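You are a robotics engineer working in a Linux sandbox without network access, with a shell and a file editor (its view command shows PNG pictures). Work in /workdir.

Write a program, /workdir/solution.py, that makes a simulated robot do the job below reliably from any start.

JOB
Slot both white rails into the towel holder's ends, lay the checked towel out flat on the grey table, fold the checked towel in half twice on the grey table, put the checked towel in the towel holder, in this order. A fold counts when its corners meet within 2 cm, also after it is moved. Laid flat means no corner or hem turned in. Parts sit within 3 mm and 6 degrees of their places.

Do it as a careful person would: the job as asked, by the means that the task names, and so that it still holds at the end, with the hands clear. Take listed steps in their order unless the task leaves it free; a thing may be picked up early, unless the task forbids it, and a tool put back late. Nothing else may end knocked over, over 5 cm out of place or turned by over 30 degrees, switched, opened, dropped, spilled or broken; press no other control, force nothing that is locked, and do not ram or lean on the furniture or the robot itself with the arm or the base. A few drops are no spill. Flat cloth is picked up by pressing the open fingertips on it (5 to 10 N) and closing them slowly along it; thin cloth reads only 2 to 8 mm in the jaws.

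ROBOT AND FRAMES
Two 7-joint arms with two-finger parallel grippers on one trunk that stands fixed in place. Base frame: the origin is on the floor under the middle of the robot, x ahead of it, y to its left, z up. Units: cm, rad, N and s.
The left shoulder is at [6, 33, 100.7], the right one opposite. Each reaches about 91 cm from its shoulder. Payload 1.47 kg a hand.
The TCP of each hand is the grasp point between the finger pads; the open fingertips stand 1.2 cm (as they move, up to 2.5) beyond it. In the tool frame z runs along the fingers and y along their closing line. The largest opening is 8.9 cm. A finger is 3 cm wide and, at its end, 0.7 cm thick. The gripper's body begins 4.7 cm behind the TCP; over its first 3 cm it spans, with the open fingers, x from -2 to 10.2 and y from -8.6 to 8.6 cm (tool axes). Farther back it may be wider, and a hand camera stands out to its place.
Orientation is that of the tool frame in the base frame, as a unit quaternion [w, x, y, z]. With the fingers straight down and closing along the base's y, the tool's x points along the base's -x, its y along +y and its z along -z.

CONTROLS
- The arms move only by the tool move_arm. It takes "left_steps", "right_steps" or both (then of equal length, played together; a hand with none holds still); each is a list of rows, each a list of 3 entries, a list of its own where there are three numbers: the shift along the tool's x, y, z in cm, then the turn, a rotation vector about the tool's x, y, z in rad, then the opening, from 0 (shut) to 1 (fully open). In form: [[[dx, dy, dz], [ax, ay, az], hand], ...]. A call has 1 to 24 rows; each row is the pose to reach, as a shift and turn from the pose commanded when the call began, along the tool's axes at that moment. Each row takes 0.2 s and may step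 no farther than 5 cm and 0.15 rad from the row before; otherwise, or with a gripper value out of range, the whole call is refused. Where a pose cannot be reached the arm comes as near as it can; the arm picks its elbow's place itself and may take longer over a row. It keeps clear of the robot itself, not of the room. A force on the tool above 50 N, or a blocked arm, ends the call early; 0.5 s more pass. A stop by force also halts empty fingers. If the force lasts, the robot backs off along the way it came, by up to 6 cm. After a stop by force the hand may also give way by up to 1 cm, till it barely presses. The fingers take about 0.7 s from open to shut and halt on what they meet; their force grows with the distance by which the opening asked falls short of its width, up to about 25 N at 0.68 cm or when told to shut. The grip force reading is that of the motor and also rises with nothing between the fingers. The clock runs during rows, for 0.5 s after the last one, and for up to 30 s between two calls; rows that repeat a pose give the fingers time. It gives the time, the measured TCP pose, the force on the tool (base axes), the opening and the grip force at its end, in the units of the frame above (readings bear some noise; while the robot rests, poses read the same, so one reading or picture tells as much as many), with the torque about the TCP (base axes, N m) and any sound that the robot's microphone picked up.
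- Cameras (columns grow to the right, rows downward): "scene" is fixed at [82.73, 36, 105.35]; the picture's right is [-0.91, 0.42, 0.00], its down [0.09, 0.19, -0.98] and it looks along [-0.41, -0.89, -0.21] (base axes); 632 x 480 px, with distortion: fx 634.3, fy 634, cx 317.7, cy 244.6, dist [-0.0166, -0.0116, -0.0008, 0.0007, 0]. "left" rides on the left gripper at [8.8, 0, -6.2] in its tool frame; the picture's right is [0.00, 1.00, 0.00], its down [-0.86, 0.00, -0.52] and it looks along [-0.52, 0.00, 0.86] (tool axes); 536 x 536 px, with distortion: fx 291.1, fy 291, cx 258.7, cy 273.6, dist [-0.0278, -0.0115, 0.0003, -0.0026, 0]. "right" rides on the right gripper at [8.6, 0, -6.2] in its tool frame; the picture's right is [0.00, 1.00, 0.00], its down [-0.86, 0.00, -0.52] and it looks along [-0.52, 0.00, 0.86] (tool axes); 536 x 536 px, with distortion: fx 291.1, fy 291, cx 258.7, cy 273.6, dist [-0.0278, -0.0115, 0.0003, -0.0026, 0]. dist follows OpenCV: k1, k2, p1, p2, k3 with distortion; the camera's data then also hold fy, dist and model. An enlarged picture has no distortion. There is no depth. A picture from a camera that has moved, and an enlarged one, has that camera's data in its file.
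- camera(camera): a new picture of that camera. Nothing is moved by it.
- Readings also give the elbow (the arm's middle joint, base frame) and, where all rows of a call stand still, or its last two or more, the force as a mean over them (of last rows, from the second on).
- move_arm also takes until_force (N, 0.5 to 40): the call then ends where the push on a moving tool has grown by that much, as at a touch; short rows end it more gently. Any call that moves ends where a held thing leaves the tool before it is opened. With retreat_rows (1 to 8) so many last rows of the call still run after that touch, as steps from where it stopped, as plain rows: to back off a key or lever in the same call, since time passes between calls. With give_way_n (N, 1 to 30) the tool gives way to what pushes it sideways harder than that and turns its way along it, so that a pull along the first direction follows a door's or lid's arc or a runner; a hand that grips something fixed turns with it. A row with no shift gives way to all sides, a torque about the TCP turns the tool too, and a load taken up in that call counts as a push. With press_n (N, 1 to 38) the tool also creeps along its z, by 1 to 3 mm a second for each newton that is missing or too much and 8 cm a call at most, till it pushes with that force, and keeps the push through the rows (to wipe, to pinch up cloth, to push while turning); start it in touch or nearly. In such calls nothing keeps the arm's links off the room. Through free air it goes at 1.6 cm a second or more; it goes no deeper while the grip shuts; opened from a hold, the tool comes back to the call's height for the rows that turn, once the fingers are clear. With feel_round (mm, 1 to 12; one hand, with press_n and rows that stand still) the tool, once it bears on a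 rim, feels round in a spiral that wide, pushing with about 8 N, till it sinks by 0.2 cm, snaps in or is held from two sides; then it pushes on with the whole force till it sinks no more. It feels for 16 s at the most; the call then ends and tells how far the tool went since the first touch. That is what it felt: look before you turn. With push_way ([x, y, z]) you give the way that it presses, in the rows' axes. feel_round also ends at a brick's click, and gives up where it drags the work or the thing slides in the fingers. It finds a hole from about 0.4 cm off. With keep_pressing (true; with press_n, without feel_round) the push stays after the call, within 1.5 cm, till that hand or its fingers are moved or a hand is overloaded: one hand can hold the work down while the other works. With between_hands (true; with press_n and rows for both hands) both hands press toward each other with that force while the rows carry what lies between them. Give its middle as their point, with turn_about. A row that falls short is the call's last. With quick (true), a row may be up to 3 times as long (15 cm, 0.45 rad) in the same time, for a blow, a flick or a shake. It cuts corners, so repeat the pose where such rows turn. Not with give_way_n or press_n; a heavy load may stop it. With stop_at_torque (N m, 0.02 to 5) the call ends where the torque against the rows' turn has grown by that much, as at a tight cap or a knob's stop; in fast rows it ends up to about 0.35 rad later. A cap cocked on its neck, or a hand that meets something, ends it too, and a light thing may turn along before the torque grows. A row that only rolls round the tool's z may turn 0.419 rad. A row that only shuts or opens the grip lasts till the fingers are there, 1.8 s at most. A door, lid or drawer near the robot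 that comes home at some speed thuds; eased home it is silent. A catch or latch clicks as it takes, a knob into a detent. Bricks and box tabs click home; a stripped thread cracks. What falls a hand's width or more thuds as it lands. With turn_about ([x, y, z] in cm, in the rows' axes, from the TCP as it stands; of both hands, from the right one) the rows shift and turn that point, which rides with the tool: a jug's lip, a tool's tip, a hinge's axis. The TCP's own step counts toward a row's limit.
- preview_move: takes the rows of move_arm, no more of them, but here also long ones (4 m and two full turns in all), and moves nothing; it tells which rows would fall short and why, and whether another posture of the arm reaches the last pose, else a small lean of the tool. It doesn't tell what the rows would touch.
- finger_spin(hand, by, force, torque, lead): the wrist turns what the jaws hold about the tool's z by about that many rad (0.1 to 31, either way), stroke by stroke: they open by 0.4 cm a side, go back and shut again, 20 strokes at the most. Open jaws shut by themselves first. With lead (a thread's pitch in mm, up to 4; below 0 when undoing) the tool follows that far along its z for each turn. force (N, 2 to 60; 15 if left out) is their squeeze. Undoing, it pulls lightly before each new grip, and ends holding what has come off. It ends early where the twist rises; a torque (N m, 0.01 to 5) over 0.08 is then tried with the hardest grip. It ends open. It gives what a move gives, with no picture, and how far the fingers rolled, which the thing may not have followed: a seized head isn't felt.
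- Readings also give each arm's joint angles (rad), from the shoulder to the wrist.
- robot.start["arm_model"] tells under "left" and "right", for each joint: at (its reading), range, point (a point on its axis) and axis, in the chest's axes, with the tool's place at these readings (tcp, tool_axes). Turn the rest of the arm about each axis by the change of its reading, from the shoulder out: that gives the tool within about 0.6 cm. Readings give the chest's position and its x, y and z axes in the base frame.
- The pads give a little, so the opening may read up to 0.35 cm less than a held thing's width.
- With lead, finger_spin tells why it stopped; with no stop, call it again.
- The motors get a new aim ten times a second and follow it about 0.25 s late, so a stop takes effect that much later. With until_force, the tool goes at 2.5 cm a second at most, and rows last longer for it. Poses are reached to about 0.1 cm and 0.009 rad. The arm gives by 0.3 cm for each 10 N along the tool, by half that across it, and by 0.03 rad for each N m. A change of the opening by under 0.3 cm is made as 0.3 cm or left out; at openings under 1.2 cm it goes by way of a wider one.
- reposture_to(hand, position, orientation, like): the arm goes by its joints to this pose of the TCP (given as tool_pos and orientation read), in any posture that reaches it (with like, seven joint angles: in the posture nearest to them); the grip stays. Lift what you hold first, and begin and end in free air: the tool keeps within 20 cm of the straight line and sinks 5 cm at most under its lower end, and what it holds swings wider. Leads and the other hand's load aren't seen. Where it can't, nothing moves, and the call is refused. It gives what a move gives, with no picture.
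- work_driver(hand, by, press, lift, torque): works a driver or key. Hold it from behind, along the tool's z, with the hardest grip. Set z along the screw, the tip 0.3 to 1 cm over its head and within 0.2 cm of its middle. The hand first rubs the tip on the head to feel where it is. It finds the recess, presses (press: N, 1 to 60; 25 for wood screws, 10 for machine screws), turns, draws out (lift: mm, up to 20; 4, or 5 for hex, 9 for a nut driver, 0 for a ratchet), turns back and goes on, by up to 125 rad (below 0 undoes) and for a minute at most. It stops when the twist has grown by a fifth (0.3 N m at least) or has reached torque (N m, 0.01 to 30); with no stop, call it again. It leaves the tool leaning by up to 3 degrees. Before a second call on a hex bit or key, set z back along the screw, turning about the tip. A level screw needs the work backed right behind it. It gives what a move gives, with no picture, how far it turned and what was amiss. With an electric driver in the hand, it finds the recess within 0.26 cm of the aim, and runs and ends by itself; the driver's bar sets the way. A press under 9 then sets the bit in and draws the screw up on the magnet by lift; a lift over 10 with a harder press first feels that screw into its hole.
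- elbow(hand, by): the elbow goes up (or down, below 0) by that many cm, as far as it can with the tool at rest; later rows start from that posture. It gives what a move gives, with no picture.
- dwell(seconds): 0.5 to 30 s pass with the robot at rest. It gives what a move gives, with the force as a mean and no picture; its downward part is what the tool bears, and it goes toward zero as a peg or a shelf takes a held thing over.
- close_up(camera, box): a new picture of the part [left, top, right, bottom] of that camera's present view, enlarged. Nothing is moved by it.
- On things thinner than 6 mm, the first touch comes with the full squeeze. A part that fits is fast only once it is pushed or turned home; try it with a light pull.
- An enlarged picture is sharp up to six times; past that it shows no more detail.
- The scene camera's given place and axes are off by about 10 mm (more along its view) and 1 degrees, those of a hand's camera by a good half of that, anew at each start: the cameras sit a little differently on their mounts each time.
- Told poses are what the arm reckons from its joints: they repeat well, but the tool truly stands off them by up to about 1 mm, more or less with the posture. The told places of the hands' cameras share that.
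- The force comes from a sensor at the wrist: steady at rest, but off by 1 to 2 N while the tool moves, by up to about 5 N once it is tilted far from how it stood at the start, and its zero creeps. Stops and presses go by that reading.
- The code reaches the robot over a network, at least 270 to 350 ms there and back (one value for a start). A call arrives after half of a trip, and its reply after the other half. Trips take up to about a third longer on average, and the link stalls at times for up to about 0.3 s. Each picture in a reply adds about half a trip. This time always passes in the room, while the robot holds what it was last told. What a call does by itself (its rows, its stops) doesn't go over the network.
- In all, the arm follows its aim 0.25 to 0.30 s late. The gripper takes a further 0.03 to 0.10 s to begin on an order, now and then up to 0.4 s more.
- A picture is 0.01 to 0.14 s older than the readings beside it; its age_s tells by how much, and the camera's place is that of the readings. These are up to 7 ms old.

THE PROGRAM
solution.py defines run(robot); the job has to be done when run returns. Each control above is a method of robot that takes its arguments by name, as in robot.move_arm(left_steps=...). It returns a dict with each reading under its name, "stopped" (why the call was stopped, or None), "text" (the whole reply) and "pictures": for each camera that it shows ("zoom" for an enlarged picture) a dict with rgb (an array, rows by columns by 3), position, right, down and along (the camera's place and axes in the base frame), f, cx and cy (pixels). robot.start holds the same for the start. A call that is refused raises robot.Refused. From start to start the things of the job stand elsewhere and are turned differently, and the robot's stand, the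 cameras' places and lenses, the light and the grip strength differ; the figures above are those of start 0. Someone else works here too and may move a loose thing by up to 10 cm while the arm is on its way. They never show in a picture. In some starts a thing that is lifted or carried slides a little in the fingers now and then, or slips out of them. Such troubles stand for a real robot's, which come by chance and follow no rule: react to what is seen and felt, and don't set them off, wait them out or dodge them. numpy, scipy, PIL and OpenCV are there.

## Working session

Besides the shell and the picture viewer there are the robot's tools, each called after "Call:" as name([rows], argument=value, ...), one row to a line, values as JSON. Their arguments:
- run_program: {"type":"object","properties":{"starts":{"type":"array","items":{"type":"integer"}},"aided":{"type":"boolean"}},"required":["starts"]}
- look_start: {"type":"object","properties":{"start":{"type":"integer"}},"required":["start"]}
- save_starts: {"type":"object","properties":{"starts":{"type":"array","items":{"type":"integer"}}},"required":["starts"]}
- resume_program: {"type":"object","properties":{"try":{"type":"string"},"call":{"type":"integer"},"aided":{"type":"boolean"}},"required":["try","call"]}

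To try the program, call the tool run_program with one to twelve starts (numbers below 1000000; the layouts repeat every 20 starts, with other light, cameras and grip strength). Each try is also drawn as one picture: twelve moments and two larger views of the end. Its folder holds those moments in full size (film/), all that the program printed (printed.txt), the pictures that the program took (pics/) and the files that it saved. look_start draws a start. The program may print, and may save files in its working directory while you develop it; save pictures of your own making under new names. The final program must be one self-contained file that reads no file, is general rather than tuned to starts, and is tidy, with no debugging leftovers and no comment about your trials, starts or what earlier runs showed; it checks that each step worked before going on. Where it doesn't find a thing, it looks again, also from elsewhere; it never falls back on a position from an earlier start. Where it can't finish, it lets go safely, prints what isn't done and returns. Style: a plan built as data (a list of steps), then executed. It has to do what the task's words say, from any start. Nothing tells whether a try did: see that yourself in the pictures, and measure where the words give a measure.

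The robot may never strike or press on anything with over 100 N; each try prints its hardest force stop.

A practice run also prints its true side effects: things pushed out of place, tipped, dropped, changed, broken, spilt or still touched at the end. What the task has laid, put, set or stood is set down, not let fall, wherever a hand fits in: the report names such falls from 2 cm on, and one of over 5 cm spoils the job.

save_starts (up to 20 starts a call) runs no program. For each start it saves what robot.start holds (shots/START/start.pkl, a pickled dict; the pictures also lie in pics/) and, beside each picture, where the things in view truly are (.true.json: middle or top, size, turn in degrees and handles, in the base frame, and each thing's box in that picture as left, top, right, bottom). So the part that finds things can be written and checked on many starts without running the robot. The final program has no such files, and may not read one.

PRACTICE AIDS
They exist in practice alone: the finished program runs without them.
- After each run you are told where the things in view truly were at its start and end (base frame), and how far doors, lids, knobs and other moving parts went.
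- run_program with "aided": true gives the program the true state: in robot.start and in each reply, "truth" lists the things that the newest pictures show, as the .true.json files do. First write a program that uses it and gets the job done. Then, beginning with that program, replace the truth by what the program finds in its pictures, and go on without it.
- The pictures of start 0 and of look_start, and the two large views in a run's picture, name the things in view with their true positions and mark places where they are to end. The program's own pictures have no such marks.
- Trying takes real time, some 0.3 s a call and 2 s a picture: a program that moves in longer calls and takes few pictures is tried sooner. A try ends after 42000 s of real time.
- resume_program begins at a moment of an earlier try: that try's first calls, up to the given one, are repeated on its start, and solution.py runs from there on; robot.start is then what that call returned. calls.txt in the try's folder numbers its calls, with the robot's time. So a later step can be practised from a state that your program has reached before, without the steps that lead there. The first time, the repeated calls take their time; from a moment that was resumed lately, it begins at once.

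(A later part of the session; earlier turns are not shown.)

```bash
cd /workdir; cat src/50_cloth.py src/70_folds.py
```

```text
# ---------------------------------------------------------------- seeing the towel and the free table

TOWEL_LENGTH, TOWEL_WIDTH = 46.5, 33.2
CLOTH_Z = TABLE_Z + 0.2
OUTLINE_STEP = 0.15
TRUE_CORNER = 1.5


def is_yellow(tones):
    return (tones[..., 1] > 0.38) & (tones[..., 1] > 1.9 * tones[..., 0])


def fit_line(points):
    """A point on the line through the points, its direction from the first to the last, and their scatter."""
    middle = points.mean(0)
    _, spread, ways = np.linalg.svd(points - middle, full_matrices=False)
    return middle, ways[0] * math.copysign(1.0, ways[0] @ (points[-1] - points[0])), spread[1] / math.sqrt(len(points))


def crossing(one, other):
    """Where two lines, each a point and a direction, meet."""
    return one[0] + one[1] * ((other[0] - one[0]) @ left_of(other[1])) / (one[1] @ left_of(other[1]) + 1e-9)


@dataclass
class Corner:
    """A pointed place of the towel's outline; its edges lead anticlockwise and clockwise from the tip.

    The lower the flaw, the more it looks like a true corner that lies flat.
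    """
    tip: np.ndarray
    edges: np.ndarray
    flaw: float

    @property
    def inward(self):
        return unit(self.edges.sum(0))


class Cloth:
    """The towel as one picture shows it, taken to lie at height z."""

    def __init__(self, view, near, z=CLOTH_Z):
        self.chart = chart = Chart(near, 42, 0.14)
        self.tones, seen = chart.draw(view, z)
        self.yellow = is_yellow(self.tones) & seen
        warmth = ndimage.gaussian_filter(self.tones[..., 0] + self.tones[..., 1], 0.7)
        striped = (warmth > 0.13) & (self.tones[..., 0] < 0.18) & chart.grown(self.yellow, 1.2) & seen
        mask = (striped | self.yellow) & (warmth > cv2.dilate(warmth, chart.disc(0.3)) / 2)
        patches = chart.patches(chart.tidy(mask, 0.55, 0.15), 25)
        if not patches:
            raise Trouble("the towel is not in sight")
        self.mask = ndimage.binary_fill_holes(patches[0])
        self.area = self.mask.sum() * chart.cell**2
        self.centre = chart.points[self.mask].mean(0)
        self.unseen = chart.grown(~seen, 0.8)
        self.whole = not (self.mask & self.unseen).any()
        self.outline = self._trace()

    def _trace(self):
        """Evenly spaced points round the towel, anticlockwise."""
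        contour = max(cv2.findContours(self.mask.astype(np.uint8), cv2.RETR_EXTERNAL, cv2.CHAIN_APPROX_NONE)[0], key=len)
        points = ndimage.gaussian_filter1d(self.chart.place(contour[:, 0]), 1.2, axis=0, mode="wrap")
        if cv2.contourArea(points.astype(np.float32), oriented=True) < 0:
            points = points[::-1]
        run = np.concatenate([[0], np.cumsum(np.linalg.norm(np.diff(points, axis=0), axis=1))])
        return np.stack([np.interp(np.arange(0, run[-1], OUTLINE_STEP), run, column) for column in points.T], axis=1)

    def at(self, layer, points):
        column, row = np.moveaxis(np.clip(self.chart.pixel(points).round().astype(int), 0, self.chart.size - 1), -1, 0)
        return layer[row, column]

    def corners(self):
        """The pointed places of the outline, the most corner-like first."""
        span = round(2.5 / OUTLINE_STEP)
        before, after = self.outline - np.roll(self.outline, span, 0), np.roll(self.outline, -span, 0) - self.outline
        turns = np.arctan2(before[:, 0] * after[:, 1] - before[:, 1] * after[:, 0], (before * after).sum(1))
        peaks = np.flatnonzero((turns > 0.7) & (turns == ndimage.maximum_filter1d(turns, 2 * span, mode="wrap")))
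        return sorted((self._corner(k) for k in peaks if not self.at(self.unseen, self.outline[k])),
                      key=lambda corner: corner.flaw)

    def _corner(self, index):
        """A true corner is square and sharp, and holds one plain, evenly lit check with a stripe on each side."""
        steps = np.arange(round(0.7 / OUTLINE_STEP), round(5.5 / OUTLINE_STEP))
        lines = [fit_line(self.outline.take(index + side * steps, axis=0, mode="wrap")) for side in (1, -1)]
        edges, tip = np.array([line[1] for line in lines]), self.outline[index]
        bluntness = np.linalg.norm(crossing(*lines) - tip)
        if bluntness < 1.2:
            tip = crossing(*lines)
        grid = tip + np.moveaxis(np.meshgrid(*[np.arange(1.2, 6.7, 0.2)] * 2, indexing="ij"), 0, -1) @ edges
        yellow, light = self.at(self.yellow, grid), self.at(self.tones[..., 2], grid)
        flaws = [abs(edges[0] @ edges[1]) / 0.4, max(line[2] for line in lines) / 0.3, bluntness / 1.5,
                 (1 - yellow[:12, :12].mean()) / 0.2, light[:12, :12].std() / 0.15,
                 yellow[12:, :12].mean(1).min(), yellow[:12, 12:].mean(0).min()]
        return Corner(tip, edges, float(np.linalg.norm(flaws)))

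    def tip_toward(self, way):
        """The most corner-like place at the end of the towel that reaches farthest this way."""
        tip = self.outline[np.argmax(self.outline @ way)]
        for corner in self.corners():
            if (tip - corner.tip) @ way < (6 if corner.flaw < TRUE_CORNER else 1.5):
                return corner
        around = self.chart.points[self.mask]
        inward = angle_of(around[np.linalg.norm(around - tip, axis=1) < 6].mean(0) - tip)
        return Corner(tip, np.array([heading(inward - PI / 4), heading(inward + PI / 4)]), 3.0)

    def side_line(self, start, way, length):
        """The line that fits the outline beside a stretch from start along way, and how far the outline covers that."""
        offsets = self.outline - start
        along = offsets @ way
        near = np.flatnonzero((along > 1) & (along < length) & (abs(offsets @ left_of(way)) < 0.7 + 0.12 * along))
        if len(near) < 10:
            return (start, way, math.inf), 0.0
        return fit_line(self.outline[near[np.argsort(along[near])]]), len(near) * OUTLINE_STEP

    def hem_toward(self, way):
        """The middle of a hem that lies open this way, facing outward, or None. One of its corners may be turned in."""
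        for corner, side in itertools.product(self.corners(), (1, -1)):
            along = corner.edges[0 if side > 0 else 1]
            if corner.flaw > TRUE_CORNER or side * left_of(along) @ way > -0.75:
                continue
            (point, along, scatter), covered = self.side_line(corner.tip, along, TOWEL_WIDTH - 6)
            outward = -side * left_of(along)
            start = point + along * ((corner.tip - point) @ along)
            band = self.outline[abs((self.outline - start) @ outward + 4) < 4] - start
            width = (band @ along).max()
            log("hem?", corner.tip, corner.flaw, scatter, covered, width)
            if scatter < 0.45 and covered > TOWEL_WIDTH - 12 and -2.6 < width - TOWEL_WIDTH < 1.5:
                return Spot(start + along * TOWEL_WIDTH / 2, angle_of(outward))
        return None

    def gap_to(self, point):
        return np.linalg.norm(self.outline - point, axis=1).min()

    def quadrangle(self):
        """The corners of the four-sided figure that fits the outline, anticlockwise from the start of a long side.

        Also gives how far the outline strays from that figure.
        """
        corners = rectangle(*self.chart.box_round(self.mask))
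        for _ in range(3):
            lines = []
            for start, end in zip(corners, np.roll(corners, -1, 0)):
                along = (self.outline - start) @ unit(end - start)
                aside = abs((self.outline - start) @ left_of(unit(end - start)))
                near = (along > 1.5) & (along < np.linalg.norm(end - start) - 1.5) & (aside < 4)
                if near.sum() < 10:
                    return corners, math.inf
                lines.append(fit_line(self.outline[near]))
            corners = np.array([crossing(lines[k - 1], lines[k]) for k in range(4)])
        border = np.concatenate([np.linspace(start, end, 40) for start, end in zip(corners, np.roll(corners, -1, 0))])
        gaps = np.linalg.norm(border[:, None] - self.outline, axis=2)
        return corners, max(gaps.min(1).max(), gaps.min(0).max() - 0.3)


@dataclass
class Spot:
    """A place on the table with a direction that counts as ahead."""
    centre: np.ndarray
    angle: float

    def at(self, ahead, left=0.0):
        return self.centre + ahead * heading(self.angle) + left * left_of(heading(self.angle))

    def moved(self, ahead, left=0.0):
        return Spot(self.at(ahead, left), self.angle)

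    def locate(self, point):
        """How far ahead and to the left a point lies."""
        offset = np.asarray(point)[:2] - self.centre
        return offset @ heading(self.angle), offset @ left_of(heading(self.angle))

    def border(self, behind, ahead, right, left):
        corners = [self.at(-behind, -right), self.at(ahead, -right), self.at(ahead, left), self.at(-behind, left)]
        return np.concatenate([np.linspace(corners[k - 1], corners[k], 24) for k in range(4)])


class Table:
    """Where the table top is free, as far as it has been seen."""

    def __init__(self, views, near, holder):
        self.chart = chart = Chart(near, 52, 0.5)
        seen_at_all, taken = np.zeros((2, chart.size, chart.size), bool)
        edges = []
        for view in views:
            tones, seen = chart.draw(view)
            towel = chart.grown(chart.tidy(is_yellow(tones) & seen, 1.0, 0.5), 2.0)
            taken |= seen & ~towel & (np.linalg.norm(tones[..., :2], axis=-1) > 0.17)
            seen_at_all |= seen
            edges += self._edges(tones, seen & ~towel, near)
        if not edges:
            raise Trouble("the table's edge is not in sight")
        self.edge = max(edges)
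        taken = chart.tidy(taken, 1.0, 1.0) | ~seen_at_all
        box = chart.fill(rectangle(holder.centre, holder.angle, *HOLDER_SIZE[:2]))
        brink = chart.points[..., 0] < self.edge
        tall = taken & seen_at_all & ~chart.grown(box, 6) & ~chart.grown(brink, 2)
        self._to = {"anything": self._distances(taken | box | brink), "low things": self._distances(tall | box),
                    "tall things": self._distances(tall)}

    def _edges(self, tones, seen, near):
        """The x of every long, sharp step between the robot and the given place; the last is the table's edge."""
        steps = np.linalg.norm(tones[3:] - tones[:-3], axis=-1)
        steps = ndimage.maximum_filter1d(steps, 3, axis=0)
        usable = seen[3:] & seen[:-3] & (abs(self.chart.points[3:, :, 1] - near[1]) < 22)
        return [x for x, row, use in zip(self.chart.points[:, 0, 0], steps, usable)
                if x < near[0] - 10 and use.sum() > 50 and np.percentile(row[use], 35) > 0.12]

    def _distances(self, taken):
        return self.chart.cell * (ndimage.distance_transform_edt(~taken) - ndimage.distance_transform_edt(taken))

    def room(self, points, to="anything"):
        """How far the points are from things on the table; "anything" takes in the table's edge."""
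        column, row = np.moveaxis(np.clip(self.chart.pixel(points).round().astype(int), 0, self.chart.size - 1), -1, 0)
        return self._to[to][row, column]

    def spots(self, turns, zones, spans):
        """Places for a piece of work, the best first, each well apart from the ones before.

        turns is the range of their direction, against the mean direction of the two arms. Each zone names what
        to keep clear of, by how much, and how far the work extends behind, ahead, to the right and to the left.
        Each span names a point of the robot, a point ahead and to the left of the spot, and a range of distances.
        """
        centres = self.chart.points[::2, ::2].reshape(-1, 2)
        centres = centres[self.room(centres) > 8]
        natural = np.mean([np.arctan2(*(centres - SHOULDER[hand][:2]).T[::-1]) for hand in HANDS], axis=0)
        angles, costs = np.radians(np.arange(-60, 61, 4)), []
        for angle in angles:
            spot = Spot(np.zeros(2), angle)
            cost = 150 * excess(angle - natural, *turns)**2 + 3 * (angle - natural - np.mean(turns))**2
            for to, wanted, extent in zones:
                cost += 40 * np.maximum(1 - self.room(centres[:, None] + spot.border(*extent), to).min(1) / wanted, 0)**2
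            for anchor, point, least, most in spans:
                cost += excess(np.linalg.norm(centres + spot.at(*point) - anchor[:2], axis=1), least, most)**2 / 6
            costs.append(cost)
        costs = np.array(costs)
        for _ in range(12):
            k, j = np.unravel_index(costs.argmin(), costs.shape)
            log("spot", centres[j], math.degrees(angles[k]), float(costs[k, j]), [float(self.room(Spot(centres[j], angles[k]).border(*extent), to).min()) for to, _, extent in zones], np.array([np.linalg.norm(Spot(centres[j], angles[k]).at(*point) - anchor[:2]) for anchor, point, _, _ in spans]).round())
            yield Spot(centres[j], angles[k])
            costs[np.hypot(30 * (angles[:, None] - angles[k]), np.linalg.norm(centres - centres[j], axis=1)) < 4] = np.inf


# ---------------------------------------------------------------- folding and stowing the towel

CREASE_GAP, CREASE_INSET = 4.8, 1.8
RIDGE_LIFT = 4.0
TWO_LAYERS, FOUR_LAYERS = 0.4, 0.44
SCOOP_DEPTH, SCOOP_OUTSIDE, SCOOP_TILT = 4.4, 1.5, 0.06
BRUSH = 11.0
TRY = {"edge": "closed", "aside": 0.0, "gap": 4.8, "stow_lean": 0.3}


@dataclass
class Fold:
    """How a fold is made: the hands pinch the crease at both ends, lift it and lay it down toward the robot.

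    turn is the hands' yaw against the way ahead, lean how far they lie back at the end, and landing tells what the
    place needs where the towel is laid.
    """
    turn: float
    lean: float
    landing: Needs


FIRST_FOLD = Fold(PI / 2, 0.6, Needs(
    (0.5, 1.1),
    (("anything", 3.5, (12, 15, 17, 17)), ("low things", 2, (18, 0, 18, 17)), ("tall things", 2, (22, 20, 25, 17))),
    ((SHOULDER["left"], (10, 0), 40, 67), (SHOULDER["right"], (-10, 0), 34, 67), (SHOULDER["right"], (-19, 15), 28, 99),
     (np.zeros(2), (-19, 15), 28, 99), (SHOULDER["left"], (23, 15), 40, 78), (SHOULDER["right"], (23, -15), 40, 78))))
SECOND_FOLD = Fold(3 * PI / 2, 0.75, Needs(
    (-0.35, 0.1),
    (("anything", 5, (9, 15, 14, 12)), ("low things", 2, (20, 0, 13, 13)), ("tall things", 2, (22, 9, 13, 21))),
    ((SHOULDER["left"], (20, 10), 40, 77), (SHOULDER["right"], (20, -10), 40, 77), (SHOULDER["left"], (-8, 10), 50, 99),
     (SHOULDER["right"], (-8, -10), 45, 99), (np.zeros(2), (-8, 0), 46, 99))))


class Folder(TowelHands):
    """Folds the flat towel twice and carries it to the holder."""

    def __init__(self, arms, spreader, work):
        super().__init__(arms)
        self.spreader, self.work = spreader, work
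        self.landing = self.crease = self.half = self.flap = self.way = None

    def find_crease(self, fold):
        """Finds the line that halves the towel's long sides; gives where the hands are to pinch it, along those sides."""
        corners = self.spreader.cloth.quadrangle()[0]
        ends, sides = (corners[[0, 2]] + corners[[1, 3]]) / 2, corners[[0, 3]] - corners[[1, 2]]
        self.crease = Spot(ends.mean(0), nearest_turn(angle_of(ends[1] - ends[0]) - PI / 2, 0))
        self.half = np.linalg.norm(ends[1] - ends[0]) / 2 - CREASE_INSET
        self.flap = np.linalg.norm(sides, axis=1).mean() / 2
        self.turns = dict.fromkeys(HANDS, fold.turn + nearest_turn(angle_of(sides.sum(0)) - self.crease.angle, 0))
        log("crease", self.crease.centre, math.degrees(self.crease.angle), "skew", 1000 * (self.turns["left"] - fold.turn))
        self.arms.go(self.pair(self.crease, self.half + 4, 21, gap=CREASE_GAP))
        return {hand: (self.crease.at(0, SIDE[hand] * self.half), self.crease.angle + self.turns[hand]) for hand in HANDS}

    def pinch_single(self):
        self.pinch(self.find_crease(FIRST_FOLD), CREASE_GAP)
        truth('scene')

    def pinch_double(self):
        """Raises a ridge in both layers from the edge where they are joined, and then pinches it at the hems."""
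        places = self.find_crease(SECOND_FOLD)
        self.pinch({"right": places["right"]}, CREASE_GAP)
        span = 2 * self.half - 3
        lifted = self.crease.at(0, span - math.sqrt(span**2 - RIDGE_LIFT**2) - self.half)
        self.move({"right": fingertips_at("right", at_height(lifted, TABLE_Z + 0.3 + RIDGE_LIFT), places["right"][1], 0.0)}, step=1.4)
        for wider in (0.0, 0.9, 2.0):
            with contextlib.suppress(Missed):
                self.pinch({"left": places["left"]}, TRY["gap"] + wider, TWO_LAYERS)
                truth('scene')
                return
            truth('scene')
        raise Trouble("the jaws do not catch the lower layer")

    def fold_path(self, landing, lean):
        """The legs that carry the hanging towel to a landing, and those that brush it down there and draw it straight."""
        crease, drop = self.crease, self.flap - 1.2
        end = landing.moved(-drop / 2)
        start = end.moved(drop + BRUSH + 1)
        way = [Spot(crease.centre + share * (start.centre - crease.centre), crease.angle + share * (start.angle - crease.angle))
               for share in np.linspace(0, 1, 5)]
        brush = ((drop + BRUSH, drop + 1.2, 0.0), (drop, drop - 3.5, lean / 2), (7, 3.5, lean), (4, 1.2, lean), (0, 0.8, lean))
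        return ([self.pair(spot, self.half, drop + 4) for spot in way],
                [self.pair(end.moved(ahead), self.half, height, leant) for ahead, height, leant in brush])

    def fold(self, fold):
        """Lifts the pinched crease and lays the towel down at the best place that the arms can follow it to."""
        landings = list(self.spreader.table.spots(*fold.landing))
        ways = [(landings[k], fold.lean - 0.15 * less) for k, less in
                sorted(itertools.product(range(len(landings)), range(4)), key=lambda way: way[0] + 3 * way[1])]
        self.landing, lean = next((way for way in ways if self.arms.can_go(*sum(self.fold_path(*way), []))), (landings[0], 0.3))
        log("landing", self.landing.centre, math.degrees(self.landing.angle), lean)
        carry, brush = self.fold_path(self.landing, lean)
        self.move(carry[0], step=2.5)
        truth('scene')
        self.move(*carry[1:], step=2, rest=3)
        truth('scene')
        self.move(*brush, step=2)
        truth('scene')
        self.leave(HANDS)
        self.spreader.where = self.landing.centre

    def leave(self, hands, gap=1.5):
        """Lets go of a folded edge, and takes the hands straight up from it."""
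        arms = self.arms
        self.withdraw(hands, gap)
        with contextlib.suppress(OutOfReach):
            arms.go({hand: fingertips_at(hand, at_height(arms.fingertips(hand), HOVER_Z + 8), arms.here(hand).yaw, gap) for hand in hands})

    def check(self, length, width, z):
        cloth = self.spreader.observe(36, z)
        corners, stray = cloth.quadrangle()
        sides = np.linalg.norm(corners - np.roll(corners, -1, 0), axis=1)
        box = cloth.chart.box_round(cloth.mask)
        log("folded", sides, stray, box[2:], corners.ravel())
        truth()
        if stray > 3 or box[2] > length + 4 or box[3] > width + 3:
            raise Trouble("the towel's corners do not meet")

    def closed_edge(self):
        """The place to grip the folded towel, on an edge where its layers are joined and facing inward, and its length from there."""
        corners = self.spreader.cloth.quadrangle()[0]
        if TRY["edge"] == "crease":
            ends = sorted((corners[[0, 2]] + corners[[1, 3]]) / 2, key=lambda end: self.landing.locate(end)[0])
        else:
            ends = sorted((corners[[1, 3]] + corners[[2, 0]]) / 2, key=lambda end: self.landing.locate(end)[1])
        return Spot(ends[0], angle_of(ends[1] - ends[0])).moved(0, TRY["aside"]), np.linalg.norm(ends[1] - ends[0])

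    def stow_path(self, turn, angle):
        """The legs that lift the folded towel, carry it past the holder, drape it over the rim and draw it in, pointing this way."""
        edge, length = self.closed_edge()
        drop, lean = length - SCOOP_DEPTH, TRY["stow_lean"]
        middle = Spot(self.work.holder.centre[:2], angle).moved(0, TRY["aside"])
        rim = middle.moved(10.7 if TRY["edge"] == "crease" else 14.9)
        end = middle.moved(SCOOP_DEPTH - length / 2 - 0.7)

        def at(spot, z, lean=0.0):
            return {"right": fingertips_at("right", at_height(spot.centre, z), spot.angle + turn, 0.0, lean * heading(spot.angle))}

        return ([at(edge.moved(SCOOP_DEPTH + 4), TABLE_Z + 9), at(edge.moved(length - 2), RIM_Z + drop + 4)],
                [at(rim.moved(6), RIM_Z + drop + 4)],
                [at(rim.moved(6), RIM_Z + drop - 3), at(rim.moved(-0.3 * drop), RIM_Z + 0.73 * drop),
                 at(rim.moved(-0.62 * drop), RIM_Z + 0.45 * drop, lean / 2), at(end.moved(4), FLOOR_Z + 3.5, lean),
                 at(end.moved(2), FLOOR_Z + 1.6, lean), at(end, FLOOR_Z + 1.0, lean)])

    def choose_stow(self):
        """The hand's yaw against the towel's length, and the way the towel is to point in the holder."""
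        edge, ways = self.closed_edge()[0], []
        along = self.work.holder.angle + (TRY["edge"] == "crease") * PI / 2
        for turn, angle in itertools.product((PI / 2, -PI / 2), (along, along + PI)):
            aims = [leg["right"] for part in self.stow_path(turn, angle) for leg in part]
            twist = max(abs(nearest_turn(aim.yaw - easy_yaw("right", aim.pos), 0, 2 * PI)) for aim in aims)
            spans = [np.linalg.norm((aim.pos - WRIST_BACK * orientation(aim.yaw, aim.lean)[:, 2] - SHOULDER["right"])[:2]) for aim in aims[2:]]
            tight = 1 - self.spreader.table.room(Spot(edge.centre, edge.angle + turn).border(10.5, 4, 9, 9), "tall things").min()
            ways.append((twist**2 + 20 * max(twist - 2.3, 0) + excess(np.array(spans), 32, 62).max()**2 / 30 + 3 * max(tight, 0), turn, angle))
        log("stow ways", ways)
        return min(ways)[1:]

    def scoop(self, turn):
        """Gathers all layers at the closed edge into the right hand: one finger pins them, the other comes from outside."""
        arms, gap, edge = self.arms, SCOOP_DEPTH + SCOOP_OUTSIDE, self.closed_edge()[0]
        inward, point = heading(edge.angle), edge.at(SCOOP_DEPTH - gap / 2)
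        for z, step in ((HOVER_Z, 4.5), (TABLE_Z + 0.5, 1.2)):
            arms.go({"right": fingertips_at("right", at_height(point, z), edge.angle + turn, gap, SCOOP_TILT * inward)}, step=step, rest=1)
        arms.play([{"right": (arms.pos("right"), arms.axes("right"), gap)}] * 4, press_n=PRESS)
        pos, axes = arms.pos("right"), arms.axes("right")
        arms.play([{"right": (pos + at_height(inward * (gap - max(now, 0.8)) / 2, tip_length(now) - tip_length(gap)), axes, now)}
                   for now in [*np.linspace(gap, 1.4, 11)[1:], 0.0]], press_n=PRESS)
        log("scoop", arms.fingertips("right"), arms.width("right"))
        truth('scene')
        if arms.width("right") < FOUR_LAYERS:
            self.leave(["right"], 2.5)
            raise Missed("the jaws did not catch all layers of the folded towel")
        arms.holding.add("right")

    def take_packet(self):
        self.way = self.choose_stow()
        self.scoop(self.way[0])

    def stow(self):
        lift, carry, drape = self.stow_path(*self.way)
        self.move(*lift, step=2)
        truth('scene')
        self.move(*carry, step=2.5, rest=3)
        truth('scene')
        self.move(*drape, step=2)
        truth('scene')
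        log("stow force", self.arms.force("right"))
        self.leave(["right"], 2.5)
        self.spreader.where = self.work.holder.centre[:2]
```

```bash
cd /workdir; cat src/90_plan.py dev/h9.py dev/which.py dev/log.py dev/mkstate.py; sed -n '/def lay_away/,/def is_flat/p' dev/src_053/60_towel.py
```

```text
# ---------------------------------------------------------------- the plan

@dataclass
class Step:
    """act raises Trouble unless it has worked. The hands are then freed, and it or an earlier step is done again."""
    name: str
    act: Callable
    free_hands: Callable
    back_to: str = None
    tries: int = 4


def park(arms):
    """Opens both hands, lifts them and takes them away from the work."""
    arms.holding.clear()
    for hand in HANDS:
        arms.go({hand: arms.shifted(hand, 0, FULL_GAP)},
                {hand: arms.shifted(hand, np.array([0, 0, max(0.0, PARKED[hand].pos[2] - arms.pos(hand)[2])]))})
    with contextlib.suppress(OutOfReach):
        arms.go(PARKED)
    for hand in HANDS:
        x, y, z, w = Rotation.from_matrix(orientation(PARKED[hand].yaw)).as_quat()
        with contextlib.suppress(Trouble):
            arms.call("reposture_to", hand=hand, position=PARKED[hand].pos.tolist(), orientation=[w, x, y, z],
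                      like=list(arms.robot.start[hand + "_joint angles"]))


def make_plan(arms):
    eye = Eye(arms)
    work, spreader = HolderWork(arms, eye), Spreader(arms, eye)
    folder = Folder(arms, spreader, work)
    clear, put_down = partial(park, arms), spreader.put_down
    log(keep(arms, eye, work, spreader, folder))
    rails, hang, flat = "find the rails", "take the towel by a corner", "lay the towel flat"
    check_half, check_quarter = "see that the first fold meets", "see that the second fold meets"
    half, quarter = (TOWEL_WIDTH, TOWEL_LENGTH / 2), (TOWEL_LENGTH / 2, TOWEL_WIDTH / 2)
    return [
        Step("take the hands aside", partial(arms.go, PARKED), clear),
        Step("calibrate the camera", work.calibrate, clear),
        Step(rails, work.inspect, clear),
        Step("slot the first rail", partial(work.fill, 1), clear, rails, 8),
        Step("slot the second rail", partial(work.fill, 2), clear, rails, 8),
        Step("find room on the table", lambda: spreader.survey(work.holder), clear),
        Step(hang, spreader.take_corner, put_down, hang, 8),
        Step("take the opposite corner", spreader.take_diagonal, put_down, hang, 6),
        Step("take it by a hem", spreader.take_hem, put_down, hang, 6),
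        Step("lay it down by that hem", spreader.lay_back, put_down, hang, 6),
        Step(flat, spreader.lay_flat, put_down, hang, 6),
        Step("pinch its middle", folder.pinch_single, clear, flat),
        Step("fold it in half", partial(folder.fold, FIRST_FOLD), put_down, hang),
        Step(check_half, partial(folder.check, *half, TABLE_Z + 0.4), clear, hang),
        Step("pinch its new middle", folder.pinch_double, put_down, hang),
        Step("fold it in half again", partial(folder.fold, SECOND_FOLD), put_down, hang),
        Step("look at the holder again", work.confirm, clear, rails),
        Step(check_quarter, partial(folder.check, *quarter, TABLE_Z + 0.8), clear, hang),
        Step("take up the folded towel", folder.take_packet, clear, check_quarter),
        Step("lay it in the holder", folder.stow, put_down, hang),
        Step("see that it lies folded in the holder", partial(folder.check, *quarter, FLOOR_Z + 0.8), clear, hang),
        Step("take the hands clear", clear, clear),
    ]


def execute(plan):
    """Works through the plan; gives the steps that are left undone."""
    names, failures, index = [step.name for step in plan], collections.Counter(), 0
    while index < len(plan):
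        step = plan[index]
        try:
            log(begin(step))
            step.act()
            index += 1
        except Trouble as trouble:
            print(f"Could not {step.name}: {trouble}.")
            log("TROUBLE", repr(trouble))
            with contextlib.suppress(Trouble):
                step.free_hands()
            failures[step.name] += 1
            if failures[step.name] == step.tries:
                break
            index = names.index(step.back_to or step.name)
    return plan[index:]


def run(robot):
    arms = Arms(robot)
    undone = execute(make_plan(arms))
    if undone:
        with contextlib.suppress(Trouble):
            park(arms)
        print("Not done: " + "; ".join(step.name for step in undone) + ".")
    else:
        print("The rails are slotted, and the folded towel is in the holder.")
_begin = begin
def begin(step):
    if _ARMS[0].readings['t'] > CAP and ('a corner' in step.name or 'rail' in step.name): raise SystemError('time')
    _begin(step)
CAP = 480
def run(robot):
    k = layout(robot)
    TRY.update([dict(), dict(aside=-2.7), dict(edge='crease')][k % 3])
    log('VARIANT', k, TRY)
    arms = Arms(robot)
    plan = make_plan(arms)
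    plan = [replace(s, tries=1) if 'fold' in s.name or 'new middle' in s.name or 'in the holder' in s.name else s for s in plan]
    try: print([s.name for s in execute(plan)])
    except SystemError: print('time cap')
LAYOUTS = {0: [51.0, -52.3], 1: [42.1, -55.4], 2: [44.4, -49.7], 3: [49.5, -47.7], 4: [43.1, -46.6], 5: [48.4, -42.4], 6: [47.6, -45.7], 7: [59.2, -48.1], 8: [55.4, -29.6], 9: [41.6, -49.0], 10: [56.8, -55.3], 11: [55.1, -57.5], 12: [48.4, -33.4], 13: [47.0, -60.3], 14: [48.7, -38.6], 15: [56.2, -51.6], 16: [44.7, -53.3], 17: [52.0, -41.1], 18: [50.9, -49.9], 19: [47.1, -39.7]}
def layout(robot):
    h = [t for t in robot.start['truth'] if t['name'] == 'towel holder' and 'centre' in t][0]['centre'][:2]
    return min(LAYOUTS, key=lambda k: math.dist(LAYOUTS[k], h))


import pickle
LOG = open('log.txt', 'w')
np.set_printoptions(precision=2, suppress=True, linewidth=250, legacy='1.25')
def _r(a): return round(a, 2) if isinstance(a, float) else [_r(b) for b in a] if isinstance(a, (list, tuple)) else a
def log(*a):
    if a and a[0] is not None: print(*map(_r, a), file=LOG, flush=True)
_N = [0]
_KINDS = (View, Body, Spot, Table, Chart, Corner)
def _plain(o):
    if isinstance(o, (list, tuple)): return [_plain(b) for b in o]
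    if isinstance(o, _KINDS): return dict({k: _plain(v) for k, v in o.__dict__.items()}, _class=type(o).__name__)
    return o
def _unplain(o):
    if isinstance(o, list): return [_unplain(b) for b in o]
    if isinstance(o, dict) and '_class' in o:
        x = object.__new__(globals()[o['_class']]); x.__dict__.update({k: _unplain(v) for k, v in o.items() if k != '_class'}); return x
    return o
def dump(name, o):
    _N[0] += 1; pickle.dump(_plain(o), open(f'dump_{_N[0]:02d}_{name}.pkl', 'wb'))
_ARMS = []
_STATE = ['mount', 'holder', 'held', 'filled', 'table', 'lane', 'where', 'tail', 'strung_out', 'trail', 'landing', 'crease', 'half', 'flap', 'turns', 'way']
def keep(*things): _ARMS[:] = things
def begin(step):
    t = _ARMS[0].readings['t']
    log('STEP', step.name, t)
    pickle.dump([{k: _plain(v) for k, v in x.__dict__.items() if k in _STATE} for x in _ARMS[1:]], open(f'state_{t:06.1f}.pkl', 'wb'))
def restore(state):
    for x, d in zip(_ARMS[1:], state): x.__dict__.update({k: _unplain(v) for k, v in d.items()})
def truth(cam='right'):
    r = _ARMS[0].call('camera', camera=cam) if cam == 'scene' else _ARMS[0].readings
    t = [t for t in r.get('truth', []) if t['name'] == 'checked towel']
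    if t:
        C = np.array(t[0]['own_corners'])
        log('   TRUTH', (C - [*C.mean(0)[:2], 74]).round(1).tolist(), C.mean(0)[:2], t[0]['lies_open'], t[0]['top_z'], 'pairs', np.array([np.linalg.norm(C[i] - C[j]) for i, j in ((0, 3), (1, 2), (0, 1), (3, 2), (0, 2), (1, 3))]).round(1))
        return C
"""mkstate.py RUN:t ... -> dev/states.py (states of earlier tries, keyed by time, for resume_program)"""
import sys, pickle, zlib, base64, numpy as np
def slim(o):
    if isinstance(o, dict):
        if o.get('_class') == 'Chart': return {k: v for k, v in o.items() if k != 'points'}
        return {k: slim(v) for k, v in o.items()}
    if isinstance(o, list): return [slim(v) for v in o]
    if isinstance(o, np.ndarray) and o.size > 1000: return o.round(1).astype(np.float16)
    return o
out = {}
for a in sys.argv[1:]:
    run, t = a.split(':')
    out[float(t)] = (run, base64.b64encode(zlib.compress(pickle.dumps(slim(pickle.load(open(f'/workdir/runs/{run}/state_{float(t):06.1f}.pkl', 'rb')))), 9)).decode())
open('/workdir/dev/states.py', 'w').write('STATES = ' + repr(out) + '''
def resume(robot):
    import zlib, base64
    arms = Arms(robot); plan = make_plan(arms)
    run, blob = STATES[min(STATES, key=lambda t: abs(t - robot.start['t']))]
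    restore(pickle.loads(zlib.decompress(base64.b64decode(blob))))
    table = _ARMS[3].table
    if table is not None:
        c = table.chart; c.points = c.origin + c.cell * np.moveaxis(np.indices((c.size, c.size)), 0, -1)
        table._to = {k: v.astype(float) for k, v in table._to.items()}
    return (int(run.split('start')[1]), plan, *_ARMS)
def own():
    return np.array([t for t in _ARMS[0].call('camera', camera='scene')['truth'] if t['name'] == 'checked towel'][0]['own_corners'])
''')
    def lay_away(self, half):
        """Lays the hanging towel down away from the robot, in the direction in which the held hem points."""
        start = self.nearest(-32, half, CLOSEST_HIGH)
        end = max(start + 51, 22)

        def along(*path):
            return [self.pair(self.lane.moved(ahead), half, TABLE_Z + height, PI) for ahead, height in path]

        self.move(*along((start, HANG_Z - TABLE_Z)), step=2, rest=3)
        truth('scene')
        self.move(*along((start + 2, 46.5), (start + 12, 41), (end - 4, 2.5)), step=2.5)
        self.move(*along((end, 0.6)), step=1.2)
        self.release(HANDS, shifts={hand: SIDE[hand] * CORNER_GAP / 2 * left_of(heading(self.lane.angle)) for hand in HANDS})
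        self.where = self.lane.at(end - 22)

    def relay(self, cloth):
        """Lifts the towel by its far end. If that is an open hem it is laid out; else it is turned end for end."""
        corners = {hand: cloth.tip_toward(heading(self.lane.angle + SIDE[hand] * PI / 4)) for hand in HANDS}
        across = corners["left"].tip - corners["right"].tip
        spot = Spot((corners["left"].tip + corners["right"].tip) / 2, angle_of(across) - PI / 2)
        if np.linalg.norm(across) < 25 or math.cos(spot.angle - self.lane.angle) < 0.8:
            raise Trouble("the towel's far end does not lie open")
        edges = {hand: corners[hand].edges[::-SIDE[hand]] for hand in HANDS}
        is_hem = np.linalg.norm(across) < TOWEL_WIDTH + 1.5 and all(
            corners[hand].flaw < TRUE_CORNER and abs(edges[hand][0] @ unit(across)) > 0.85 for hand in HANDS)
        log("far end", is_hem, np.linalg.norm(across), [(c.tip, c.flaw) for c in corners.values()])
        places, shifts = {}, {}
        for hand in HANDS:
            hem, side = edges[hand] if is_hem else (-SIDE[hand] * unit(across), -heading(spot.angle))
            point = corners[hand].tip + (SIDE_INSET * hem + HEM_INSET * side if is_hem else 4 * corners[hand].inward)
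            places[hand], shifts[hand] = (point, angle_of(hem) - SIDE[hand] * PI / 2), is_hem * CORNER_GAP / 2 * hem
        self.arms.go(self.pair(spot, np.linalg.norm(across) / 2, HOVER_Z + 12, PI, CORNER_GAP))
        self.pinch(places, CORNER_GAP, shifts=shifts)
        half = min(self.span() / 2, 11)
        self.move(self.pair(spot.moved(-5), half, TABLE_Z + 12, PI), step=3)
        (self.lay_away if is_hem else self.lay_back)(self.hang_by_hem(half))

    def is_flat(self, cloth):
```

```bash
cd /workdir; grep -h -B6 -A3 "^slid" runs/057_start190/log.txt | cut -c1-330 | head -70; sed -n 135,160p runs/057_start190/calls.txt | cut -c1-260
```

```text
  moved 290.0 [['left', array([52.17, -3.96, 85.31]), 0.26], ['right', array([ 50.54, -33.44,  85.59]), 0.26]]
  moved 293.6 [['left', array([ 44.18,  -2.4 , 122.31]), 0.26], ['right', array([ 44.1 , -31.9 , 122.12]), 0.26]]
  moved 303.7 [['left', array([ 21.02,  -2.42, 118.96]), 0.26], ['right', array([ 21.  , -31.98, 119.02]), 0.26]]
  moved 311.3 [['left', array([65.91, -2.33, 78.11]), 0.26], ['right', array([ 65.9 , -31.97,  78.45]), 0.26]]
  moved 313.8 [['left', array([63.09, -2.49, 74.38]), 0.26], ['right', array([ 62.99, -31.89,  74.41]), 0.26]]
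   TRUTH [[20.2, -16.6, 0.2], [20.2, 16.0, 0.2], [-20.1, 17.0, 0.1], [-20.4, -16.3, 0.1]] [ 44.38 -17.27] 0.87 76.0 pairs [40.6 40.3 32.6 33.3 52.5 51.9]
slid [['left', array([73.1 , -2.65, 74.76]), array([-1.2, -0.2,  5.9]), array([0.22, 0.  ])], ['right', array([ 73.25, -31.85,  74.9 ]), array([-1.3, -0.2,  6.1]), array([0.22, 0.01])]]
   TRUTH [[22.1, -16.6, 0.3], [19.9, 15.9, 0.8], [-20.9, 17.0, 0.1], [-21.2, -16.3, 0.1]] [ 54.47 -17.4 ] 0.89 76.1 pairs [43.3 40.8 32.6 33.3 54.6 52.2]
cloth [ 54.46 -17.59] 1400.34 [0.3, 0.3, 1.0, 1.6]
   TRUTH [[22.3, -16.7, 0.2], [19.8, 16.0, 0.8], [-20.8, 17.0, 0.1], [-21.2, -16.3, 0.1]] [ 54.53 -17.4 ] 0.89 76.1 pairs [43.5 40.6 32.8 33.3 54.7 52.2]
--
  moved 507.3 [['left', array([51.04, -1.96, 85.44]), 0.23], ['right', array([ 51.44, -31.5 ,  85.72]), 0.23]]
  moved 510.9 [['left', array([ 43.76,  -2.43, 122.06]), 0.23], ['right', array([ 44.16, -31.9 , 122.08]), 0.23]]
  moved 522.9 [['left', array([ 20.99,  -2.58, 119.08]), 0.23], ['right', array([ 21.07, -31.88, 119.04]), 0.23]]
  moved 530.7 [['left', array([66.03, -2.48, 78.23]), 0.23], ['right', array([ 66.05, -31.96,  78.23]), 0.23]]
  moved 533.2 [['left', array([62.96, -2.55, 74.46]), 0.23], ['right', array([ 63.04, -31.87,  74.55]), 0.23]]
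   TRUTH [[19.3, 16.8, 0.1], [20.5, -14.7, 0.7], [-19.5, -17.6, 0.2], [-20.5, 15.5, 0.1]] [ 44.95 -17.4 ] 0.87 76.7 pairs [39.8 40.1 31.5 33.1 51.9 50.9]
slid [['left', array([73.2 , -2.49, 74.96]), array([-1.2, -0.1,  6.3]), array([ 0.22, -0.  ])], ['right', array([ 73.05, -31.93,  74.84]), array([-1.4,  0. ,  5.7]), array([ 0.21, -0.  ])]]
   TRUTH [[20.4, 18.1, 0.1], [22.1, -14.8, 0.3], [-20.2, -18.2, 0.2], [-22.3, 14.9, 0.1]] [ 54.7 -18.4] 0.92 76.8 pairs [42.8 42.4 32.9 33.2 54.5 53.4]
cloth [ 56.2  -18.87] 1506.77 [0.2, 0.3, 0.5, 1.4]
   TRUTH [[19.8, 18.1, 0.1], [24.8, -14.7, 0.4], [-21.3, -18.3, 0.2], [-23.4, 14.8, 0.1]] [ 55.77 -18.33] 0.96 75.7 pairs [43.3 46.2 33.2 33.2 54.9 56.5]
flat? [43.7  33.14 46.28 33.56] 1.11 [0.51, 0.14, 0.41, 1.11] [ 76.06  -0.5   32.49  -3.84  34.98 -36.89  81.15 -33.67]
hem? [75.6 -0.2] 0.46 0.28 27.15 33.35
relay [ 78.65 -16.52] 0.18 {'left': 1.7, 'right': 1.7} 4.46
slid [['left', array([61.55, -4.55, 74.29]), array([1.8, 0.4, 7.2]), array([0.01, 0.  ])], ['right', array([ 66.84, -33.86,  74.32]), array([2.2, 0.2, 7.6]), array([0.01, 0.  ])]]
cloth [ 52.67 -19.54] 1270.39 [0.3, 0.3, 0.3, 0.6]
   TRUTH [[16.2, 17.6, 0.1], [21.5, -15.4, 0.4], [-17.9, -17.6, 0.2], [-19.8, 15.6, 0.1]] [ 52.3  -18.95] 0.81 76.4 pairs [36.1 39.5 33.4 33.3 49.  51.6]
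flat? [36.33 33.35 39.49 33.5 ] 1.0 [0.35, 0.25, 0.41, 1.0] [ 68.84  -1.9   32.56  -3.61  34.91 -36.88  74.36 -34.94]
--
  moved 603.2 [['left', array([59.93, -5.05, 85.45]), 0.36], ['right', array([ 65.26, -34.06,  85.47]), 0.23]]
  moved 607.2 [['left', array([ 43.94,  -2.38, 122.06]), 0.36], ['right', array([ 44.03, -31.72, 122.14]), 0.23]]
  moved 617.3 [['left', array([ 21.01,  -2.58, 118.96]), 0.4], ['right', array([ 21.02, -31.89, 118.99]), 0.23]]
  moved 624.5 [['left', array([66.05, -2.52, 78.33]), 0.4], ['right', array([ 66.01, -31.82,  78.28]), 0.23]]
  moved 627.1 [['left', array([62.92, -2.54, 74.47]), 0.36], ['right', array([ 63.02, -31.88,  74.41]), 0.23]]
   TRUTH [[18.7, 14.0, 1.4], [19.3, -19.2, 0.3], [-21.1, -13.8, 0.1], [-16.8, 19.1, 0.1]] [ 45.43 -14.47] 0.83 76.8 pairs [35.9 40.8 33.2 33.2 48.6 52.6]
slid [['left', array([73.23, -2.52, 74.78]), array([-1.3, -0.2,  5. ]), array([0.22, 0.  ])], ['right', array([ 73.12, -32.  ,  74.91]), array([-1.4,  0.3,  5.6]), array([0.22, 0.  ])]]
   TRUTH [[20.6, 14.6, 0.1], [20.8, -18.8, 0.1], [-22.8, -14.4, 0.1], [-18.7, 18.5, 0.1]] [ 55.95 -14.55] 0.9 76.3 pairs [39.5 43.7 33.3 33.2 52.1 54.3]
cloth [ 56.66 -15.28] 1428.11 [0.2, 0.3, 0.7, 1.5]
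   TRUTH [[20.3, 14.5, 0.1], [21.9, -18.6, 0.1], [-23.1, -14.4, 0.1], [-19.0, 18.5, 0.1]] [ 56.33 -14.5 ] 0.9 76.1 pairs [39.5 45.2 33.1 33.2 52.1 55.2]
flat? [40.35 33.41 45.18 33.31] 1.14 [0.7, 0.22, 0.57, 1.14] [ 77.44  -0.48  37.32   3.75  33.61 -29.45  78.58 -33.77]
hem? [77.13 -0.33] 0.66 0.2 27.45 32.94
relay [ 78.08 -16.9 ] 0.05 {'left': 1.7, 'right': 1.7} 5.41
slid [['left', array([61.69, -2.97, 74.39]), array([ 1.4, -0.2,  6.1]), array([ 0.02, -0.01])], ['right', array([ 63.18, -32.56,  74.33]), array([1.9, 0.1, 7.8]), array([0.01, 0.  ])]]
cloth [ 52.69 -15.98] 1184.9 [0.2, 0.3, 0.5, 0.6]
   TRUTH [[15.6, 14.2, 0.1], [19.3, -18.7, 0.6], [-20.2, -14.2, 0.2], [-14.8, 18.7, 0.1]] [ 52.47 -14.6 ] 0.75 76.7 pairs [30.7 39.8 33.1 33.3 45.7 50.6]
flat? [31.47 33.69 39.69 33.37] 1.22 [0.51, 0.2, 0.71, 1.22] [ 68.8   -1.24  37.74   3.82  32.65 -29.48  72.02 -34.45]
--
  moved 700.7 [['left', array([59.69, -2.86, 85.38]), 0.23], ['right', array([ 62.67, -32.28,  85.48]), 0.23]]
  moved 704.6 [['left', array([ 43.92,  -2.71, 122.07]), 0.23], ['right', array([ 43.95, -31.94, 122.14]), 0.23]]
  moved 714.8 [['left', array([ 20.96,  -2.5 , 118.94]), 0.23], ['right', array([ 21.03, -31.84, 118.93]), 0.23]]
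  moved 722.0 [['left', array([65.98, -2.46, 78.29]), 0.23], ['right', array([ 65.99, -31.83,  78.27]), 0.23]]
  moved 724.6 [['left', array([63.04, -2.55, 74.6 ]), 0.23], ['right', array([ 62.99, -32.02,  74.42]), 0.23]]
   TRUTH [[19.9, 16.1, 0.1], [20.3, -17.2, 0.3], [-20.3, -16.0, 0.1], [-19.9, 17.2, 0.1]] [ 44.4  -16.68] 0.88 76.5 pairs [39.8 40.6 33.3 33.2 51.4 52.9]
slid [['left', array([73.04, -2.47, 74.9 ]), array([-1.1, -0.1,  6. ]), array([0.22, 0.01])], ['right', array([ 73.24, -31.84,  74.92]), array([-1.5,  0. ,  5.6]), array([0.22, 0.  ])]]
   TRUTH [[20.5, 17.0, 0.1], [22.4, -16.3, 0.3], [-21.1, -17.0, 0.1], [-21.9, 16.3, 0.1]] [ 54.08 -17.1 ] 0.93 76.8 pairs [42.4 43.5 33.4 33.3 53.7 55. ]
cloth [ 55.03 -17.15] 1483.33 [0.2, 0.2, 0.8, 1.5]
   TRUTH [[20.3, 17.0, 0.1], [23.9, -16.0, 0.1], [-21.7, -17.1, 0.1], [-22.5, 16.2, 0.1]] [ 54.7  -16.97] 0.94 75.7 pairs [42.8 45.6 33.2 33.3 54.1 56.5]
flat? [42.91 33.25 45.75 33.42] 0.69 [0.64, 0.26, 0.26, 0.69] [ 75.19   0.26  32.3   -0.98  33.46 -34.21  79.2  -32.92]
hem? [74.98  0.04] 0.82 0.17 26.85 33.23
relay [ 77.27 -16.4 ] 0.13 {'left': 1.7, 'right': 1.7} 3.62
slid [['left', array([61.61, -3.56, 74.35]), array([1.9, 0. , 7.1]), array([ 0.01, -0.  ])], ['right', array([ 65.62, -33.01,  74.33]), array([2. , 0.7, 7.3]), array([0.01, 0.  ])]]
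cloth [ 52.11 -17.59] 1290.8 [0.2, 0.3, 0.6, 0.7]
   TRUTH [[16.9, 16.8, 0.1], [21.4, -16.5, 0.6], [-18.8, -16.8, 0.2], [-19.5, 16.4, 0.1]] [ 51.8  -17.25] 0.82 76.6 pairs [36.4 40.2 33.6 33.3 49.1 52.5]
flat? [36.6  33.28 40.3  33.71] 0.5 [0.5, 0.31, 0.25, 0.47] [ 68.93  -0.44  32.32  -0.89  33.4  -34.15  73.7  -33.8 ]
--
  moved 799.0 [['left', array([60.04, -3.71, 85.25]), 0.33], ['right', array([ 64.41, -32.8 ,  85.49]), 0.33]]
  moved 803.1 [['left', array([ 44.08,  -2.3 , 122.21]), 0.33], ['right', array([ 44.07, -31.81, 122.19]), 0.33]]
  moved 814.8 [['left', array([ 21.16,  -2.64, 118.9 ]), 0.33], ['right', array([ 21.15, -31.9 , 118.89]), 0.33]]
  moved 822.0 [['left', array([65.98, -2.54, 78.35]), 0.33], ['right', array([ 65.97, -31.9 ,  78.28]), 0.33]]
  moved 824.6 [['left', array([63.06, -2.47, 74.41]), 0.33], ['right', array([ 62.92, -31.9 ,  74.48]), 0.33]]
135 379.8 s dwell
136 382.6 s move_arm
137 387.7 s move_arm
138 391.9 s move_arm
139 392.2 s camera
140 397.3 s move_arm
141 399.8 s move_arm
142 407.2 s move_arm
143 410.5 s move_arm
144 416.1 s move_arm
145 418.1 s move_arm
146 420.6 s move_arm
147 424.4 s move_arm
148 426.6 s move_arm
149 428.9 s move_arm
150 430.3 s move_arm
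151 436.0 s move_arm
152 436.3 s camera
153 439.2 s move_arm
154 441.7 s move_arm
155 450.1 s move_arm
156 453.9 s move_arm
157 456.1 s move_arm
158 458.3 s move_arm
159 462.8 s move_arm
160 464.6 s dwell
```

```bash
cd /workdir; cat dev/g1.py | head -40; cat dev/h8.py | head -40; cat dev/mont.py dev/build.sh; grep -n "STEP" runs/057_start190/log.txt | head -20; awk '$2>255 && $2<320' runs/057_start190/calls.txt
```

```text
def zoom(arms, scene=True):
    arms.call('close_up', camera='left', box=[168, 330, 348, 510])
    if scene:
        pic = arms.call('camera', camera='scene')['pictures']['scene']
        u, v = View(pic, np.zeros(6)).project(arms.fingertips('left')[None])[0]
        v = min(v, 430)
        arms.call('close_up', camera='scene', box=[int(u - 60), int(v - 55), int(u + 60), int(v + 45)])
    truth('scene')
def run(robot):
    arms, eye, work, sp, fo = setup(robot, *CAL)
    fo.corners = np.array([[68.59, -13.41], [47.08, 11.56], [29.11, -3.38], [50.71, -28.66]])
    fold = replace(SECOND_FOLD, **VAR)
    crease, half, flap = fo.crease()
    crease, half, drop = crease.moved(fold.bias), half - fold.inset, flap - fold.gap / 2
    arms.go(fo.pair(crease, half + 4, HOVER_Z + 12, fold.turn, fold.gap))
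    fo.pinch({hand: (crease.at(0, SIDE[hand] * half), crease.angle + fold.turn) for hand in HANDS}, fold.gap, fold.rows)
    zoom(arms)
    fo.move(fo.pair(crease, half, TABLE_Z + 4, fold.turn), step=2.5)
    zoom(arms)
    fo.move(fo.pair(crease, half, TABLE_Z + drop + 6, fold.turn), step=2.5, rest=2)
    zoom(arms)
_begin = begin
def begin(step):
    if _ARMS[0].readings['t'] > 600 and ('hang' in step.name or 'rail' in step.name): raise SystemError('time')
    _begin(step)
def run(robot):
    k = layout(robot)
    TRY.update(yaw={2: 0.03, 4: -0.03, 15: 0.03, 18: -0.03}.get(k, 0.0), gap=(4.8, 4.4)[k in (3, 8, 7, 12, 4, 15)], brush=(7.0, 3.5)[k in (6, 8, 1, 12, 2, 4)])
    log('VARIANT', k, TRY)
    arms = Arms(robot)
    plan = make_plan(arms)
    plan = [replace(s, tries=1) if 'fold' in s.name or 'new middle' in s.name or 'in the holder' in s.name else s for s in plan]
    try: print([s.name for s in execute(plan)])
    except SystemError: print('time cap')
import sys, cv2, numpy as np, os
def mont(files, out, cols=3, h=536, label=True):
    ims=[]
    for f in files:
        im = cv2.imread(f) if isinstance(f,str) else f
        s=h/im.shape[0]; im=cv2.resize(im,None,fx=s,fy=s,interpolation=cv2.INTER_AREA if s<1 else cv2.INTER_CUBIC)
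        if label and isinstance(f,str): cv2.putText(im,os.path.basename(f)[:-4],(4,16),0,0.5,(0,0,255),1,cv2.LINE_AA)
        ims.append(im)
    W=max(i.shape[1] for i in ims)
    ims=[cv2.copyMakeBorder(i[:h],0,h-min(h,i.shape[0]),0,W-i.shape[1],0) for i in ims]
    cols=min(cols,len(ims))
    while len(ims)%cols: ims.append(ims[0]*0)
    cv2.imwrite(out,np.vstack([np.hstack(ims[r:r+cols]) for r in range(0,len(ims),cols)]))
if __name__=='__main__':
    mont(sys.argv[4:], sys.argv[1], int(sys.argv[2]), int(sys.argv[3]))
#!/bin/bash
# build.sh [dev files appended] | final
cd /workdir
if [ "$1" == final ]; then cat src/*.py | grep -v -E '^\s*(log|dump|truth)\(' > solution.py; else cat src/*.py dev/log.py $@ > solution.py; fi
python3 -c "import ast;ast.parse(open('solution.py').read())"; date
2:STEP take the hands aside 0.0
3:STEP calibrate the camera 5.7
7:STEP find the rails 25.1
11:STEP slot the first rail 33.1
20:STEP slot the second rail 75.5
40:STEP find room on the table 125.8
42:STEP take the towel by a corner 133.9
46:STEP take the opposite corner 157.4
54:STEP take it by a hem 194.6
68:STEP lay it down by that hem 240.6
72:STEP lay the towel flat 264.8
92:STEP take the towel by a corner 341.8
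96:STEP take the opposite corner 367.3
104:STEP take it by a hem 407.2
118:STEP lay it down by that hem 456.1
122:STEP lay the towel flat 478.1
96 259.2 s move_arm
97 261.1 s move_arm
98 262.5 s move_arm
99 264.8 s move_arm
100 267.6 s move_arm
101 270.0 s move_arm
102 270.3 s camera
103 276.2 s move_arm
104 277.8 s move_arm
105 280.3 s move_arm
106 288.1 s move_arm
107 290.0 s move_arm
108 293.6 s move_arm
109 298.0 s move_arm
110 299.8 s dwell
111 303.7 s move_arm
112 309.3 s move_arm
113 311.3 s move_arm
114 313.8 s move_arm
115 314.1 s camera
116 319.8 s move_arm
```

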